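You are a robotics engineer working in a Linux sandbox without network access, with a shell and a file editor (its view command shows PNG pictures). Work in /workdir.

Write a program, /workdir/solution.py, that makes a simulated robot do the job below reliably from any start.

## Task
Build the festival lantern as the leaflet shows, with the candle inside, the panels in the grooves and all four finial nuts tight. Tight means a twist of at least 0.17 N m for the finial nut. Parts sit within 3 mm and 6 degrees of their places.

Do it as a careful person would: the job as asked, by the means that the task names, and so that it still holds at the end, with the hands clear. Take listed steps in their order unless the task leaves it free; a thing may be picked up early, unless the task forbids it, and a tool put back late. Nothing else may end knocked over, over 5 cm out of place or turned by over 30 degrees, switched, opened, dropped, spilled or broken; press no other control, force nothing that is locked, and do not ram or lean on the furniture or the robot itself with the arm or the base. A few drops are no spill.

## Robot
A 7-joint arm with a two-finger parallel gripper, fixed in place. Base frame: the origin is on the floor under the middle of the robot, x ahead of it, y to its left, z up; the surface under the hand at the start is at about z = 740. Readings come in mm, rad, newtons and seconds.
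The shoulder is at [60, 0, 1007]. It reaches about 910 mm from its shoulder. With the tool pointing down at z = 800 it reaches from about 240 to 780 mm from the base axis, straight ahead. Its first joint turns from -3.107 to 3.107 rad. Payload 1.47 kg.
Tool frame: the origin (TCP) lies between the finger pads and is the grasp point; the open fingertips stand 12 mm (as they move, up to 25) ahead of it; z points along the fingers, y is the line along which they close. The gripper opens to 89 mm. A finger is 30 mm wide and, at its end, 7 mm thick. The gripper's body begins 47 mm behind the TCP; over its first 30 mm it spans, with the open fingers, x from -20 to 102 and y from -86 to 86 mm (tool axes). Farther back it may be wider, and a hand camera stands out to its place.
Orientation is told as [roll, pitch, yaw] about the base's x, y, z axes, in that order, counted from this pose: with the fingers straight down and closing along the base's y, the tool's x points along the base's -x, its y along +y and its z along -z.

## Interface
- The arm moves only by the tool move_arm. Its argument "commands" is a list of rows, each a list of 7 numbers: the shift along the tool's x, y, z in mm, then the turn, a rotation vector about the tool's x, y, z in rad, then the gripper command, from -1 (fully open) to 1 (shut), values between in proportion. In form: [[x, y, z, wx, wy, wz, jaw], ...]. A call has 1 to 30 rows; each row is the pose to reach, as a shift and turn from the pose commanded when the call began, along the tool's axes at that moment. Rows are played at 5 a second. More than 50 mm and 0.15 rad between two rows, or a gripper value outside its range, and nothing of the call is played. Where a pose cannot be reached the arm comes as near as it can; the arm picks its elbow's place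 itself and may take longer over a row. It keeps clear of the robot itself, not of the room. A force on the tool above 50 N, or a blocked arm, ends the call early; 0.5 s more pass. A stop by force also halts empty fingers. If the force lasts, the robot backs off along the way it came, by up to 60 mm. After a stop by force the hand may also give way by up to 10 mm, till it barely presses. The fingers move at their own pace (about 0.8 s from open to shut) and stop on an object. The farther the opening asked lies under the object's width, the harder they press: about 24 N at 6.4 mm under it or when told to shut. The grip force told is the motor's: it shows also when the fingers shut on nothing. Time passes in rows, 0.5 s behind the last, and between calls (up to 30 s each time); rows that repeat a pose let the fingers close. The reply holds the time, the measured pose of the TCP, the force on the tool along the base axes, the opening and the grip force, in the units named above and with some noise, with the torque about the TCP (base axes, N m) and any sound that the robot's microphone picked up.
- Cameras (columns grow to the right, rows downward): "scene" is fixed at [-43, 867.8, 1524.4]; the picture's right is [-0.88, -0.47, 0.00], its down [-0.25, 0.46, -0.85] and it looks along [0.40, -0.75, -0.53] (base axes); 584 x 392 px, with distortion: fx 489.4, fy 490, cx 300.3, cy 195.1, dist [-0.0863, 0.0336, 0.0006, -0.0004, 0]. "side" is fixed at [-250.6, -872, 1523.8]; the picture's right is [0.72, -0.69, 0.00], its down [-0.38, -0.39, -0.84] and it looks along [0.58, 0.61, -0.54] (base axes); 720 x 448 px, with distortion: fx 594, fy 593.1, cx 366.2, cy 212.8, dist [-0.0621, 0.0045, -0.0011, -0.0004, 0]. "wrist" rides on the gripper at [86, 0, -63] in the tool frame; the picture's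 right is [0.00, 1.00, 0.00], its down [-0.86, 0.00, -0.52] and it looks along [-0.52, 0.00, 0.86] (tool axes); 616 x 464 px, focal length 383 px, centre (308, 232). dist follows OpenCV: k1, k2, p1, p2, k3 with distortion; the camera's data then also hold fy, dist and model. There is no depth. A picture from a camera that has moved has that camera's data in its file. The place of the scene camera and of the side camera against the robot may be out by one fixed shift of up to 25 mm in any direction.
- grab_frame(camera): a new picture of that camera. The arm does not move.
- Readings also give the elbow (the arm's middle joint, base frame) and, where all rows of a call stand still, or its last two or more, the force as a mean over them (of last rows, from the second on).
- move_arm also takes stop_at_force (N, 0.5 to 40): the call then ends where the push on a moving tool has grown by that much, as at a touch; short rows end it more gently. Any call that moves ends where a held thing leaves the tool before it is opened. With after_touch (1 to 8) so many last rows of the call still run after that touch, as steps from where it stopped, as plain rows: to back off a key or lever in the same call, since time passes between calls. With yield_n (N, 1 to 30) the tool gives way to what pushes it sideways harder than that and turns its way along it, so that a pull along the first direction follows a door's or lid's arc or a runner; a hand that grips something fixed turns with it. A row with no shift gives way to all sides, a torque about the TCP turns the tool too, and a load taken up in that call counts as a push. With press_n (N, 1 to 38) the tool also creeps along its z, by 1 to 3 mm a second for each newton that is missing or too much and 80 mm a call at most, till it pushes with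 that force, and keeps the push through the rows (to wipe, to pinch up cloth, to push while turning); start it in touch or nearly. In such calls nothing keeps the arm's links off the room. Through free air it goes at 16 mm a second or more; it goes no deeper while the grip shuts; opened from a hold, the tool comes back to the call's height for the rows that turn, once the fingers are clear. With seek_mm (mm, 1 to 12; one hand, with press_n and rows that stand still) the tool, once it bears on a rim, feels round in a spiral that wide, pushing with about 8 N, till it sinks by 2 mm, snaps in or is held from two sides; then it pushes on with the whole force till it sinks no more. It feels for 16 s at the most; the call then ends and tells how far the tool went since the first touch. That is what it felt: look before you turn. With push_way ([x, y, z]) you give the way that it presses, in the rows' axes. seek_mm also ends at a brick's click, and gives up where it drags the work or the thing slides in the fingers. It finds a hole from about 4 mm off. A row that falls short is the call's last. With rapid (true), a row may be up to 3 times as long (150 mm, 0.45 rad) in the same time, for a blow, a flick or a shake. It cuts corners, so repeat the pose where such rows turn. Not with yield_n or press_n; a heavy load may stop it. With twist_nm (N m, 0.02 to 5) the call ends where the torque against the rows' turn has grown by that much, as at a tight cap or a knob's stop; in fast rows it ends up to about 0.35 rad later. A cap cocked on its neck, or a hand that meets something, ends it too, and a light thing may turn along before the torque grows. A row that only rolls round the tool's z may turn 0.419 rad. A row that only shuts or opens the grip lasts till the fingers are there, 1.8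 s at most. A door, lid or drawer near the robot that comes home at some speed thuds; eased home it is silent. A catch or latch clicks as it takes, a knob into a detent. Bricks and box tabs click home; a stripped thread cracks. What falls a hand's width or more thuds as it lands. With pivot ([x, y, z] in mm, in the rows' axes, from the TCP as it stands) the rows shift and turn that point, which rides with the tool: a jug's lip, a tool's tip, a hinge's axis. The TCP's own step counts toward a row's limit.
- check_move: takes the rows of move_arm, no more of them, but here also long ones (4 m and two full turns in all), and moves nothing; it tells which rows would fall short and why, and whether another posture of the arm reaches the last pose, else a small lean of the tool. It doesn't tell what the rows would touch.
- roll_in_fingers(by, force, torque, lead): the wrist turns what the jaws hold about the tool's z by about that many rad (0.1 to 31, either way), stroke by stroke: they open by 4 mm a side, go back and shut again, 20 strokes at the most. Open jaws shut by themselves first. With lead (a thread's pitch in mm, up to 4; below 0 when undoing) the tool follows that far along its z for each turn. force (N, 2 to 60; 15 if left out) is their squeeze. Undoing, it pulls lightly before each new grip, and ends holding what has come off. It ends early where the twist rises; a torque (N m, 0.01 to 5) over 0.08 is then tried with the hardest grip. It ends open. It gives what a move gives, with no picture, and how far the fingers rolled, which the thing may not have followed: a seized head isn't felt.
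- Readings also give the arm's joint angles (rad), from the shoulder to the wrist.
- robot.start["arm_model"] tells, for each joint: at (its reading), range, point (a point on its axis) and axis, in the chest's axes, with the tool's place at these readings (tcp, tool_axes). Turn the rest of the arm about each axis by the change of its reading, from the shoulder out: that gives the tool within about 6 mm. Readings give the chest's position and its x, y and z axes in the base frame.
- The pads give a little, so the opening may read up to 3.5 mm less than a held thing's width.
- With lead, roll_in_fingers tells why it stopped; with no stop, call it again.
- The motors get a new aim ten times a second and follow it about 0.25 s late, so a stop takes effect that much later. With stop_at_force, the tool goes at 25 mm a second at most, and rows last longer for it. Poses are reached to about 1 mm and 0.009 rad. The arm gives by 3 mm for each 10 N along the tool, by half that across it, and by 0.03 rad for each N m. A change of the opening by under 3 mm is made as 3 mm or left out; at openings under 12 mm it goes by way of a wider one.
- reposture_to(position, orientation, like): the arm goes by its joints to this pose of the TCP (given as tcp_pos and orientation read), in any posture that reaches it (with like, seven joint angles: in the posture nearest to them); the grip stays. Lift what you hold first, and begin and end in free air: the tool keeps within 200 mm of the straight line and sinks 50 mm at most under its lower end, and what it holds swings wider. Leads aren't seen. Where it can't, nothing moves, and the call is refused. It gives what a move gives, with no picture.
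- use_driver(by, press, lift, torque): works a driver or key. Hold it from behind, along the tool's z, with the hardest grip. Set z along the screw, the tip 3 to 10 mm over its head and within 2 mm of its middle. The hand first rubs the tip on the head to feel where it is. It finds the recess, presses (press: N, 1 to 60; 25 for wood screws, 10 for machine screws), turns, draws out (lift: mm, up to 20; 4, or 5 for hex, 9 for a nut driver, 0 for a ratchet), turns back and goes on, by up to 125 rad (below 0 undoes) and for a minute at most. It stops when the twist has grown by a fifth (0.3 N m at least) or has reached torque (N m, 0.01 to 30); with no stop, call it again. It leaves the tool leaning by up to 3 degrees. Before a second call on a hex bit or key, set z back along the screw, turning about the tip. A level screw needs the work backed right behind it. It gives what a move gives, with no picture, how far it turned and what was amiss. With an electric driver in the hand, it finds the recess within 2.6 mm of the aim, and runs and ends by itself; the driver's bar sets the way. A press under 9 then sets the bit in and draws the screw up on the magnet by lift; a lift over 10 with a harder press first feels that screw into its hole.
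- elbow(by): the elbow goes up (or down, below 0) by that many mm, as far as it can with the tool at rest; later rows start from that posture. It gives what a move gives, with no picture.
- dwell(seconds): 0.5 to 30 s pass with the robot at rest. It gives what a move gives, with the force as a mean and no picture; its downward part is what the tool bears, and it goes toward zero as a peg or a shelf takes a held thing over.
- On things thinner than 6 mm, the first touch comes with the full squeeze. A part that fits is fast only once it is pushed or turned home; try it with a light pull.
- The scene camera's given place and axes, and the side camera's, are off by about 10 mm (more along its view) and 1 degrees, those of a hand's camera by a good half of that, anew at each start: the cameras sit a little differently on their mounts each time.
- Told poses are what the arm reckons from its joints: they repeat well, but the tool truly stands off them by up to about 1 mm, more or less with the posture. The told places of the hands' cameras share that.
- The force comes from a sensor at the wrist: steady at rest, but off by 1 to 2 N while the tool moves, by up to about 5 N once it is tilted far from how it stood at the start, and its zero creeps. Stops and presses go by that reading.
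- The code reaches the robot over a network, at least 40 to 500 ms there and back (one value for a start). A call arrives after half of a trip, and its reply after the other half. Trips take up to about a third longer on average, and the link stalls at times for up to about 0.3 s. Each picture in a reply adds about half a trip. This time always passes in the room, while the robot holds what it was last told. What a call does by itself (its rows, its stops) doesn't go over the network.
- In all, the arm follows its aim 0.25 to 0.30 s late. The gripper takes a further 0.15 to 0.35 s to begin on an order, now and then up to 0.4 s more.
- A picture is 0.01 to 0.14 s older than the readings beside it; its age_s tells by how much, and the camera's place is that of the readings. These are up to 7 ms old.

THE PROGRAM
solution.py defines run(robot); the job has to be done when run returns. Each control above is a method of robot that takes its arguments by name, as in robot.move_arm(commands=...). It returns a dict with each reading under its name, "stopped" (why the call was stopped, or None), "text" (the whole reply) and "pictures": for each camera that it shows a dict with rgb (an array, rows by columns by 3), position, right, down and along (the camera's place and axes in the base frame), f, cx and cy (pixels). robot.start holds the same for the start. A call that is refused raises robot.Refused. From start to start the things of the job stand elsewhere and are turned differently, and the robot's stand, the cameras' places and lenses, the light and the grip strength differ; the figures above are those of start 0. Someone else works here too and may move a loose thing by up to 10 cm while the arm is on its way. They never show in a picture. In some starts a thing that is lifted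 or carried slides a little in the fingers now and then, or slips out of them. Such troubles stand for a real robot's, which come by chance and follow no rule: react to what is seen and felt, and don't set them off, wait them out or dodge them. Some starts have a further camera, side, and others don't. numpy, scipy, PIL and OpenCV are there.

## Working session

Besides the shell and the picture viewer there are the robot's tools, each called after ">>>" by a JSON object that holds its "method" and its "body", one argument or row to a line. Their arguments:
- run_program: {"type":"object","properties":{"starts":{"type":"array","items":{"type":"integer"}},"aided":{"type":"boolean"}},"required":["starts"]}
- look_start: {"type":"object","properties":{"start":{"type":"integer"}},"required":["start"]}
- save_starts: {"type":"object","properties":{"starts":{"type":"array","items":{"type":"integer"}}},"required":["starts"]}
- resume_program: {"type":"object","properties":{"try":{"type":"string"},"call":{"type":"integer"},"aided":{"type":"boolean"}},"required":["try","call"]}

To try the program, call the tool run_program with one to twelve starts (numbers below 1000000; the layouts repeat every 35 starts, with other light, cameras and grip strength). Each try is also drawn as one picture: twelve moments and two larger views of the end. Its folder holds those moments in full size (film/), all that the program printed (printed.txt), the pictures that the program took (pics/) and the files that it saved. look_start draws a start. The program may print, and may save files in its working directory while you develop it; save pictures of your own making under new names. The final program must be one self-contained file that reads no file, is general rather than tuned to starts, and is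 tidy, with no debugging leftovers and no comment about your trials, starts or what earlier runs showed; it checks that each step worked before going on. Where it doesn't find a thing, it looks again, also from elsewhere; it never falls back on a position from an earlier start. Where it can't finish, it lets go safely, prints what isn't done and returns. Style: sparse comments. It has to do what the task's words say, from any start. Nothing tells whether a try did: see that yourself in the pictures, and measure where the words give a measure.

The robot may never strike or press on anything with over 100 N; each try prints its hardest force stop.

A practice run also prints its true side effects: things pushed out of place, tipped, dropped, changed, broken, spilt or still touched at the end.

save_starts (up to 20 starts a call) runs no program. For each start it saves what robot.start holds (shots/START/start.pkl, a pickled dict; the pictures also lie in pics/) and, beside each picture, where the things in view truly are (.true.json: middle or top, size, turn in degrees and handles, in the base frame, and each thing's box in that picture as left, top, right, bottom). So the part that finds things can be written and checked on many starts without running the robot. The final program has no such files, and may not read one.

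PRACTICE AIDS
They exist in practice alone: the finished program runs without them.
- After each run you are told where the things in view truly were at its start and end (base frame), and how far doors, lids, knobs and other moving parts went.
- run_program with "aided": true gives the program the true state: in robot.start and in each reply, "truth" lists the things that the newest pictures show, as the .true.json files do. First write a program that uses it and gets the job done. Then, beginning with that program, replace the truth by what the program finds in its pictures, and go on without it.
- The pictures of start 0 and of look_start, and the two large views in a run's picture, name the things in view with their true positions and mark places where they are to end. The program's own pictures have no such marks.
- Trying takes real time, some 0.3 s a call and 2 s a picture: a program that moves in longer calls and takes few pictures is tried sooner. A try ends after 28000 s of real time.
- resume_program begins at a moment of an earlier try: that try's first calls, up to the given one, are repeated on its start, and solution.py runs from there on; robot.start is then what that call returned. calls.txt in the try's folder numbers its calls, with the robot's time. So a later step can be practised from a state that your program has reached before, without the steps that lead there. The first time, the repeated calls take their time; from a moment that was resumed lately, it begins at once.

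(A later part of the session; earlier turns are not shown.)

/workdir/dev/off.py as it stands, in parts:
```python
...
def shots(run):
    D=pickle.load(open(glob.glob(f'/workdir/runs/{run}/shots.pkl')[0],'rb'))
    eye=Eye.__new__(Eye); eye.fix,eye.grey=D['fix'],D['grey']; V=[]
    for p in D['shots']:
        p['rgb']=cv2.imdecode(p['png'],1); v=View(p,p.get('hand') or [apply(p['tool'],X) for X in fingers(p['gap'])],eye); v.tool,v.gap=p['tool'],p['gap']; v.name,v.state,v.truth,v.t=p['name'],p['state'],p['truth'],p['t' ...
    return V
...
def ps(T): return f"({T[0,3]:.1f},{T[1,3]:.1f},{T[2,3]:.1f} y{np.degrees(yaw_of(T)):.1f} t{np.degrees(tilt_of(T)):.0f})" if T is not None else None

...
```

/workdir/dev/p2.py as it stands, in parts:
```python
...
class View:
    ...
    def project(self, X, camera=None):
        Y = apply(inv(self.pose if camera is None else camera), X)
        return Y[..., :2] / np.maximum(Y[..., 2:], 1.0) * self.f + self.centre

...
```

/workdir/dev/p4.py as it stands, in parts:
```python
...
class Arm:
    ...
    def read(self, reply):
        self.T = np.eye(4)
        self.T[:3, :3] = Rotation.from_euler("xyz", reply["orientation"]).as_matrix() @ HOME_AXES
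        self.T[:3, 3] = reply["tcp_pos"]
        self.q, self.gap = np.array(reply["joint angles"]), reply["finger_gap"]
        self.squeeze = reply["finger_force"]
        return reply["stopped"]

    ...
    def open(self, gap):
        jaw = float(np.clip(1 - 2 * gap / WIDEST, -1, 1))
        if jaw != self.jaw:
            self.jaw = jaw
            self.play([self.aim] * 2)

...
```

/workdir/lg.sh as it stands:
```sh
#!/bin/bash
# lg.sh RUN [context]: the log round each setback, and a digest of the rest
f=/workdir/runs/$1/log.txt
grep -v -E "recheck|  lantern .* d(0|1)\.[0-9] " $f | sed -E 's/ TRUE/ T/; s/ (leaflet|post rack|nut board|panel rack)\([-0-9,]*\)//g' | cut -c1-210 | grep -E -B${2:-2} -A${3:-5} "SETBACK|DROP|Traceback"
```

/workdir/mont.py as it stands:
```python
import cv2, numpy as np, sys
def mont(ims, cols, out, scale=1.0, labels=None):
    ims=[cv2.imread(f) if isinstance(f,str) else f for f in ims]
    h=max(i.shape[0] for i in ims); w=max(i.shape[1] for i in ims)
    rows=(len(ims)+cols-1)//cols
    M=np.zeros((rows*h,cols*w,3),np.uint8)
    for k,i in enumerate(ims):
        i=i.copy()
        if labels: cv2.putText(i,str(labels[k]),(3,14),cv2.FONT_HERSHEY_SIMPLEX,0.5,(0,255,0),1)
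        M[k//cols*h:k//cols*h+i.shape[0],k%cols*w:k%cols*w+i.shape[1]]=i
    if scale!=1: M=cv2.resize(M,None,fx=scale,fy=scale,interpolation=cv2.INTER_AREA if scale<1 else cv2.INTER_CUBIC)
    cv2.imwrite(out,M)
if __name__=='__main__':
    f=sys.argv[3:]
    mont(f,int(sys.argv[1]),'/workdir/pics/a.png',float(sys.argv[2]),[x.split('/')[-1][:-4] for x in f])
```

```bash
cd /workdir; grep -v -E "  lantern .* d(0|1)\.[0-9] |drift" runs/041_start67/log.txt | sed -E 's/ TRUE/ T/; s/ (leaflet|nut board|panel rack|nut|panel|roof)\([-0-9,]*\)//g; s/the force on the tool changed by as much as was asked; the command.* \(/ (/' | cut -c1-200 | sed -n '8,60p'; echo; ./lg.sh 041_start63 2 14
```

```text
[116s c61] examine 17 post (157.7,489.8,752.0 y-139.5 t0) [157.7 489.8 802. ] T [158.0, 490.0, 802.0] y-140.0 t0
[121s c65]   recheck 18 (157.7,489.9,752.0 y-139.5 t0) 0.1
[130s c68] take post (157.7,489.8,834.0 y40.5 t180) leave (538.0,364.1,844.0 y-3.7 t180) early 0 gap 20.1 grip 27.8
[151s c74]   lower True high -0.1 [538.1 364.  843.9] [ 0.2 -0.6  0.8] gap 20.1
[151s c74] in -0.1 bias [0. 0. 0.]
[164s c83] examine 21 post (112.4,542.9,752.0 y128.5 t0) [112.4 542.9 802. ] T [112.0, 544.0, 802.0] y130.0 t0
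[170s c87]   recheck 22 (112.4,543.3,752.0 y128.5 t0) 0.4
[180s c91] !! SETBACK in take the post has left the fingers (112.3,543.2,859.3 y38.7 t180) gap 35.0
[222s c126]   locate 33 post (140.3,569.1,752.6 y132.9 t3) [142.5 569.4 802.6] T [134.0, 562.0, 807.0] y128.0 t35
[222s c126] survey 33 base (487.0,319.3,740.0 y86.3 t0) post rack(161,540) post(112,544) post(210,536) post(165,589) post*(140,569)
[240s c132]   measure 35 None None
[257s c144]   locate 39 post (132.1,539.4,749.4 y177.2 t25) [140.8 558.4 794.9] T [134.0, 562.0, 807.0] y128.0 t35
[257s c144] examine 39 post (132.1,539.4,749.4 y177.2 t25) [140.8 558.4 794.9] T [134.0, 562.0, 807.0] y128.0 t35
[270s c150]   measure 41 None None
[287s c162]   locate 45 post (112.7,542.2,766.6 y127.1 t35) [134.4 561.  807.5] T [134.0, 562.0, 807.0] y128.0 t35
[287s c162] examine 45 post (112.7,542.2,766.6 y127.1 t35) [134.4 561.  807.5] T [134.0, 562.0, 807.0] y128.0 t35
[305s c169] take post (140.5,567.2,836.7 y37.1 t177) leave (460.8,476.8,818.9 y19.5 t145) early 0 gap 20.1 grip 27.7
[317s c172]   lower True high 0.4 [460.5 476.7 819.3] [ 0.3 -0.9  1.1] gap 20.1
[319s c174] set down (470.0,480.0,740.0 y109.5 t0)
[329s c182] examine 48 post (469.2,480.2,740.0 y109.5 t0) [469.2 480.2 790. ] T [469.0, 481.0, 790.0] y110.0 t0
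[335s c186]   recheck 49 (469.3,480.6,740.0 y109.5 t0) 0.4
[344s c189] take post (469.2,480.2,822.0 y19.5 t180) leave (531.8,268.3,844.0 y-3.7 t180) early 0 gap 20.1 grip 27.7
[352s c194]   lower True high 138.7 [532.5 268.5 982.7] [ 0.  -0.5  0.6] gap 20.1
[356s c197]   lower True high 138.6 [533.2 268.4 982.6] [ 0.4 -0.3  0.5] gap 20.1
[359s c200]   lower True high 138.7 [532.7 269.5 982.7] [ 0.5 -0.2  0.3] gap 20.1
[370s c204]   lower True high 19.7 [530.9 268.9 863.7] [ 0.6 -1.2  0.5] gap 20.1
[370s c204] in 19.7 bias [-0.3  0.6  0. ]
[381s c209]   lower True high -0.2 [531.6 268.9 886.7] [ 0.5 -0.6  0.7] gap 11.8
[382s c210] excess -0.2
[393s c218]   measure 52 None None
[410s c230]   locate 56 post (295.6,596.0,742.2 y-11.7 t12) [294.2 586.  791.2] T [290.0, 593.0, 760.0] y-145.0 t95
[410s c230] examine 56 post (295.6,596.0,742.2 y-11.7 t12) [294.2 586.  791.2] T [290.0, 593.0, 760.0] y-145.0 t95
[422s c235] !! SETBACK in take a move was stopped in row 18:  (294.8,583.4,857.7 y78.5 t179) gap 39.1
[467s c270]   locate 68 post (319.5,620.8,747.5 y-52.8 t33) [309.8 595.2 789.3] T [291.0, 593.0, 760.0] y-145.0 t95
[467s c270]   locate 68 post (292.6,675.7,750.9 y-56.8 t84) [250.8 648.7 755.9] T [251.0, 650.0, 757.0] y-56.0 t98
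[467s c270] survey 68 base (487.0,319.3,740.0 y86.3 t0) post rack(161,540) post*(319,621) post*(293,676)
[495s c282]   locate 72 post (331.4,619.4,752.7 y-53.2 t81) [290.9 591.3 760.9] T [291.0, 593.0, 760.0] y-145.0 t95
[495s c282] examine 72 post (331.4,619.4,752.7 y-53.2 t81) [290.9 591.3 760.9] T [291.0, 593.0, 760.0] y-145.0 t95
[502s c286] !! SETBACK in take the post has moved (271.1,589.8,863.4 y-138.8 t157) gap 38.0
[549s c321]   locate 84 post (295.5,612.6,746.6 y36.7 t34) [307.1 587.4 788.2] T [291.0, 593.0, 760.0] y-145.0 t95
[549s c321]   locate 84 post (292.8,676.9,749.7 y-59.0 t86) [250.  651.2 753.3] T [251.0, 650.0, 757.0] y-56.0 t98
[549s c321] survey 84 base (487.0,319.3,740.0 y86.3 t0) post rack(161,540) post*(296,613) post*(293,677)
[577s c333]   locate 88 post (291.7,675.9,749.7 y-55.6 t77) [250.7 649.6 761.2] T [251.0, 650.0, 757.0] y-56.0 t98
[577s c333] examine 88 post (291.7,675.9,749.7 y-55.6 t77) [250.7 649.6 761.2] T [251.0, 650.0, 757.0] y-56.0 t98
[590s c338] !! SETBACK in take a move was stopped in row 15:  (234.4,645.6,825.6 y36.8 t159) gap 38.8
[638s c373]   locate 100 post (320.4,621.4,749.6 y-60.0 t44) [304.8 590.3 785.5] T [290.0, 593.0, 760.0] y-145.0 t95
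[638s c373]   locate 100 post (293.5,676.5,750.5 y-56.4 t83) [252.  649.2 756.3] T [252.0, 651.0, 757.0] y-56.0 t98
[638s c373] survey 100 base (487.0,319.3,740.0 y86.3 t0) post rack(161,540) post*(320,621) post*(294,676)
[668s c385]   locate 104 post (291.9,678.7,749.2 y-57.2 t84) [250.6 651.1 754.7] T [252.0, 651.0, 757.0] y-56.0 t98
[668s c385] examine 104 post (291.9,678.7,749.2 y-57.2 t84) [250.6 651.1 754.7] T [252.0, 651.0, 757.0] y-56.0 t98
[678s c390] !! SETBACK in take a move was stopped in row 9:  (239.5,635.4,837.1 y27.9 t149) gap 39.1
[732s c425]   locate 116 post (292.9,612.6,746.4 y33.4 t41) [310.9 585.3 784.3] T [290.0, 592.0, 760.0] y-145.0 t95
[732s c425]   locate 116 post (294.4,676.5,752.4 y-58.0 t88) [252.1 650.  754.3] T [253.0, 651.0, 757.0] y-56.0 t99

[161s c91] take post (215.1,545.3,834.0 y54.7 t180) leave (483.5,397.6,844.0 y29.7 t180) early 0 gap 20.0 grip 28.3
[163s c92] stop: stopped in row 5: the held thing left the tool; the commanded pose is now the measured one
[164s c93] !! SETBACK in travel the post has left the fingers (243.5,505.4,891.2 y51.0 t180) gap 34.7
[201s c127]   locate 33 post (191.7,509.2,749.8 y48.2 t90) [229.  475.9 749.8] T [229.0, 477.0, 750.0] y49.0 t90
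[201s c127] survey 33 base (418.1,415.6,740.0 y29.7 t0) roof(401,720) post(311,562) post(253,600) panel(658,251) panel(623,216) panel(587,180) panel(552,145) nut(626,417) nut(416,231) nut(581,48) nut(515,96) po
[226s c139]   locate 37 post (266.5,443.5,749.8 y-132.5 t90) [229.6 477.3 749.8] T [229.0, 477.0, 750.0] y49.0 t90
[226s c139] examine 37 post (266.5,443.5,749.8 y-132.5 t90) [229.6 477.3 749.8] T [229.0, 477.0, 750.0] y49.0 t90
[238s c145] examine 39 post (312.7,562.4,752.0 y52.7 t0) [312.7 562.4 802. ] T [312.0, 562.0, 802.0] y55.0 t0
[252s c152] take post (312.7,562.4,834.0 y-37.3 t180) leave (483.5,397.6,844.0 y29.7 t180) early 0 gap 20.0 grip 27.9
[270s c158]   lower True high 0.2 [483.8 397.9 844.2] [-0.2  0.   0.4] gap 20.0
[270s c158] in 0.2 bias [0. 0. 0.]
[291s c173]   locate 45 post (193.1,511.0,749.8 y47.4 t90) [230.  477.1 749.8] T [229.0, 477.0, 750.0] y49.0 t90
[291s c173] examine 45 post (193.1,511.0,749.8 y47.4 t90) [230.  477.1 749.8] T [229.0, 477.0, 750.0] y49.0 t90
[303s c179] examine 47 post (255.2,602.4,752.0 y-35.3 t0) [255.2 602.4 802. ] T [255.0, 602.0, 802.0] y-35.0 t0
[316s c186] take post (255.2,602.4,834.0 y144.7 t180) leave (352.6,433.5,844.0 y119.7 t180) early 0 gap 20.0 grip 27.7
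[333s c192]   lower True high -0.4 [352.8 433.5 843.6] [-0.4 -0.1  0.5] gap 20.0
[333s c192] in -0.4 bias [0. 0. 0.]
```

View /workdir/runs/041_start67/film.png

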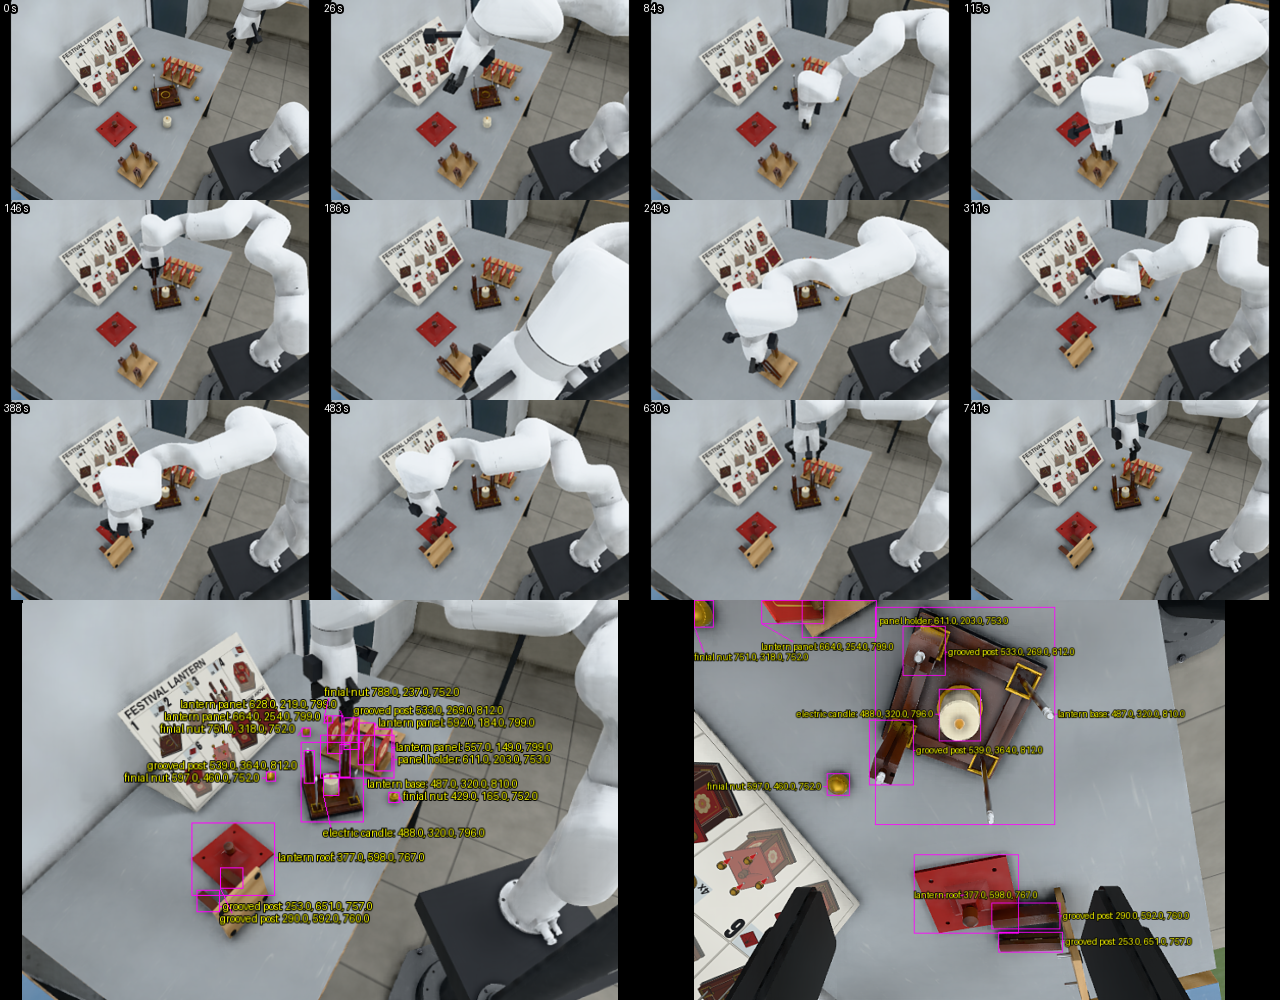

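```bash
cd /workdir; cat > /tmp/a.py <<'E'
exec(open('/workdir/dev/off.py').read())
A=shots('041_start67')
for k in (32,33,39,44,45,46,47):
    v=A[k]; print(k,v.name,v.t,[ps(T) for kd,T,_ in v.state['loose'] if kd=='post'])
    print('     ',[(q['name'][-6:],q['centre'],q['tilt']) for q in v.truth if 'post' in q['name'] and q['centre'][0]<400])
ims=[]
for v in A[39:47]:
    u=v.project(np.array([140,560,790.])).astype(int); u=np.clip(u,[130,130],[486,334])
    ims.append(cv2.resize(v.rgb[u[1]-130:u[1]+130,u[0]-130:u[0]+130,::-1],None,fx=1.3,fy=1.3))
mont(ims,4,'/tmp/m.png')
E
timeout 570 python3 /tmp/a.py; sed -n '166,172p' runs/041_start67/calls.txt; grep -n "c16[6-9]\|c17[0-2]" runs/041_start67/log.txt | cut -c1-200
```

```text
32 survey 222.5 ['(210.3,536.1,752.0 y40.5 t0)', '(164.9,589.3,752.0 y40.5 t0)']
      [('d post', [168.0, 591.0, 803.0], 4), ('d post', [211.0, 536.0, 802.0], 0), ('d post', [134.0, 562.0, 807.0], 35), ('holder', [162.0, 540.0, 755.0], 0)]
33 examine 236.2 ['(111.7,543.9,752.0 y40.5 t0)', '(210.3,536.1,752.0 y40.5 t0)', '(164.9,589.3,752.0 y40.5 t0)', '(140.3,569.1,752.6 y132.9 t3)']
      [('d post', [168.0, 591.0, 803.0], 4), ('d post', [211.0, 536.0, 802.0], 0), ('d post', [134.0, 562.0, 807.0], 35), ('holder', [162.0, 540.0, 755.0], 0)]
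39 examine 266.2 ['(111.7,543.9,752.0 y40.5 t0)', '(210.3,536.1,752.0 y40.5 t0)', '(164.9,589.3,752.0 y40.5 t0)', '(132.1,539.4,749.4 y177.2 t25)']
      [('d post', [168.0, 591.0, 803.0], 4), ('d post', [211.0, 536.0, 802.0], 0), ('d post', [134.0, 562.0, 807.0], 35), ('holder', [162.0, 540.0, 755.0], 0)]
44 examine 287.2 ['(111.7,543.9,752.0 y40.5 t0)', '(210.3,536.1,752.0 y40.5 t0)', '(164.9,589.3,752.0 y40.5 t0)', '(132.1,539.4,749.4 y177.2 t25)']
      [('d post', [168.0, 591.0, 803.0], 4), ('d post', [211.0, 536.0, 802.0], 0), ('d post', [134.0, 562.0, 807.0], 35), ('holder', [162.0, 540.0, 755.0], 0)]
45 take 296.4 ['(112.7,542.2,766.6 y127.1 t35)', '(210.3,536.1,752.0 y40.5 t0)']
      [('d post', [168.0, 591.0, 803.0], 4), ('d post', [211.0, 536.0, 802.0], 0), ('d post', [134.0, 562.0, 807.0], 35), ('holder', [162.0, 540.0, 755.0], 0)]
46 examine 325.2 ['(210.3,536.1,752.0 y40.5 t0)', '(470.0,480.0,740.0 y109.5 t0)']
      [('d post', [250.0, 649.0, 757.0], 98), ('d post', [290.0, 593.0, 760.0], 95), ('holder', [235.0, 596.0, 799.0], 99)]
47 examine 329.1 ['(210.3,536.1,752.0 y40.5 t0)', '(470.0,480.0,740.0 y109.5 t0)']
      [('d post', [250.0, 649.0, 757.0], 98), ('d post', [290.0, 593.0, 760.0], 95), ('holder', [235.0, 596.0, 799.0], 99)]
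166 296.5 s grab_frame
167 302.1 s move_arm
168 303.8 s move_arm
169 305.3 s move_arm
170 311.3 s move_arm
171 312.3 s move_arm
172 316.7 s move_arm
28:[305s c169] take post (140.5,567.2,836.7 y37.1 t177) leave (460.8,476.8,818.9 y19.5 t145) early 0 gap 20.1 grip 27.7
29:[312s c171]   drift [0.49, 0.04, -0.52, 0.05, 0.43, -0.14, -0.28] [116.7, 163.1, 1249.9]
30:[317s c172]   lower True high 0.4 [460.5 476.7 819.3] [ 0.3 -0.9  1.1] gap 20.1
```

View /tmp/m.png

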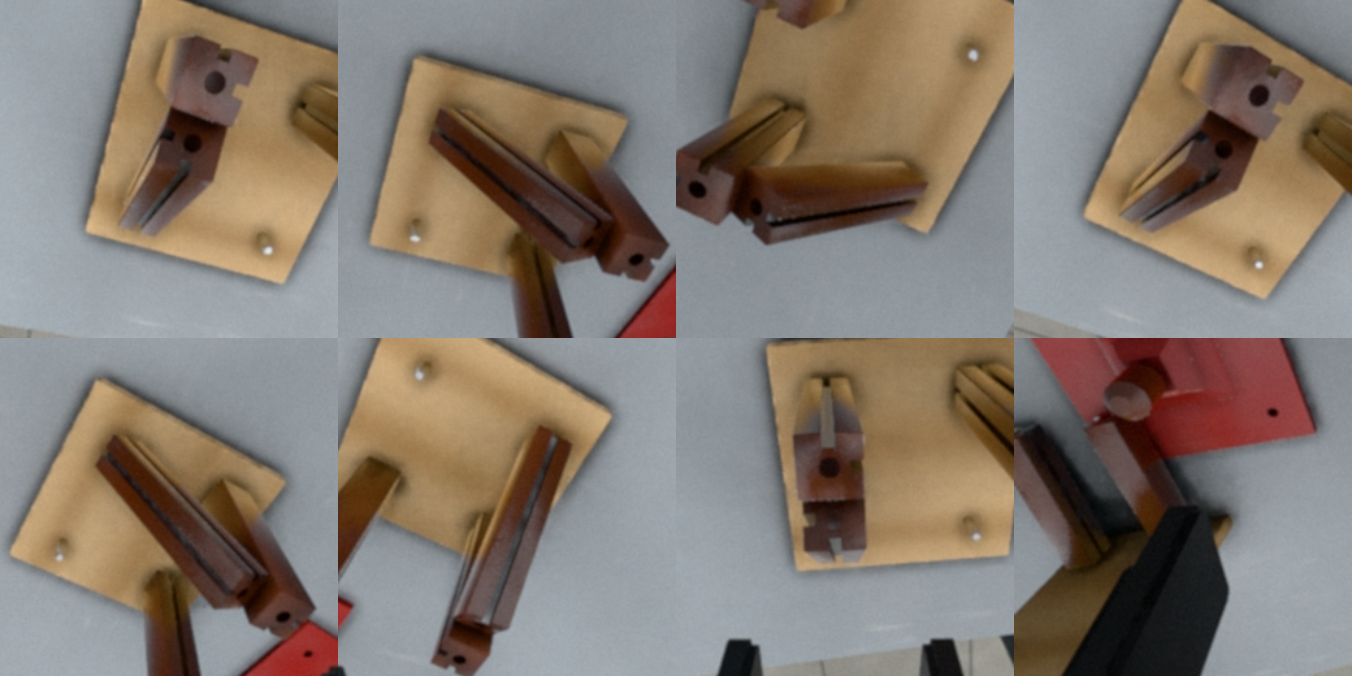

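```bash
cd /workdir && ls dev && cat dev/build.py && wc -l dev/p*.py
```

```text
__pycache__
all.pkl
build.py
c1.py
c2.py
c6.npy
cal.pkl
count
dbg.py
few.py
ground.pkl
lib0.py
off.py
old
p1.py
p2.py
p3.py
p4.py
p5.py
p6.py
state0.pkl
t_fall.py
t_flat.py
t_grip.py
t_map.py
t_meas.py
t_nut.py
t_nut2.py
t_nutfall.py
t_plan.py
t_search.py
t_stock.py
vis0.py
x1.py
x10.py
x11.py
x2.py
x3.py
x4.py
x5.py
x6.py
x7.py
x8.py
x9.py
xc.py
import sys,os
parts=[f'/workdir/dev/{p}.py' for p in ('p1','p2','p3','p4','p5','p6') if os.path.exists(f'/workdir/dev/{p}.py')]
s=''.join(open(p).read() for p in parts)
for extra in sys.argv[1:]: s+='\n\n'+open(f'/workdir/dev/{extra}.py').read()
open('/workdir/solution.py','w').write(s); compile(s,'solution.py','exec')
  119 dev/p1.py
  241 dev/p2.py
  319 dev/p3.py
  146 dev/p4.py
  593 dev/p5.py
  413 dev/p6.py
 1831 total
```

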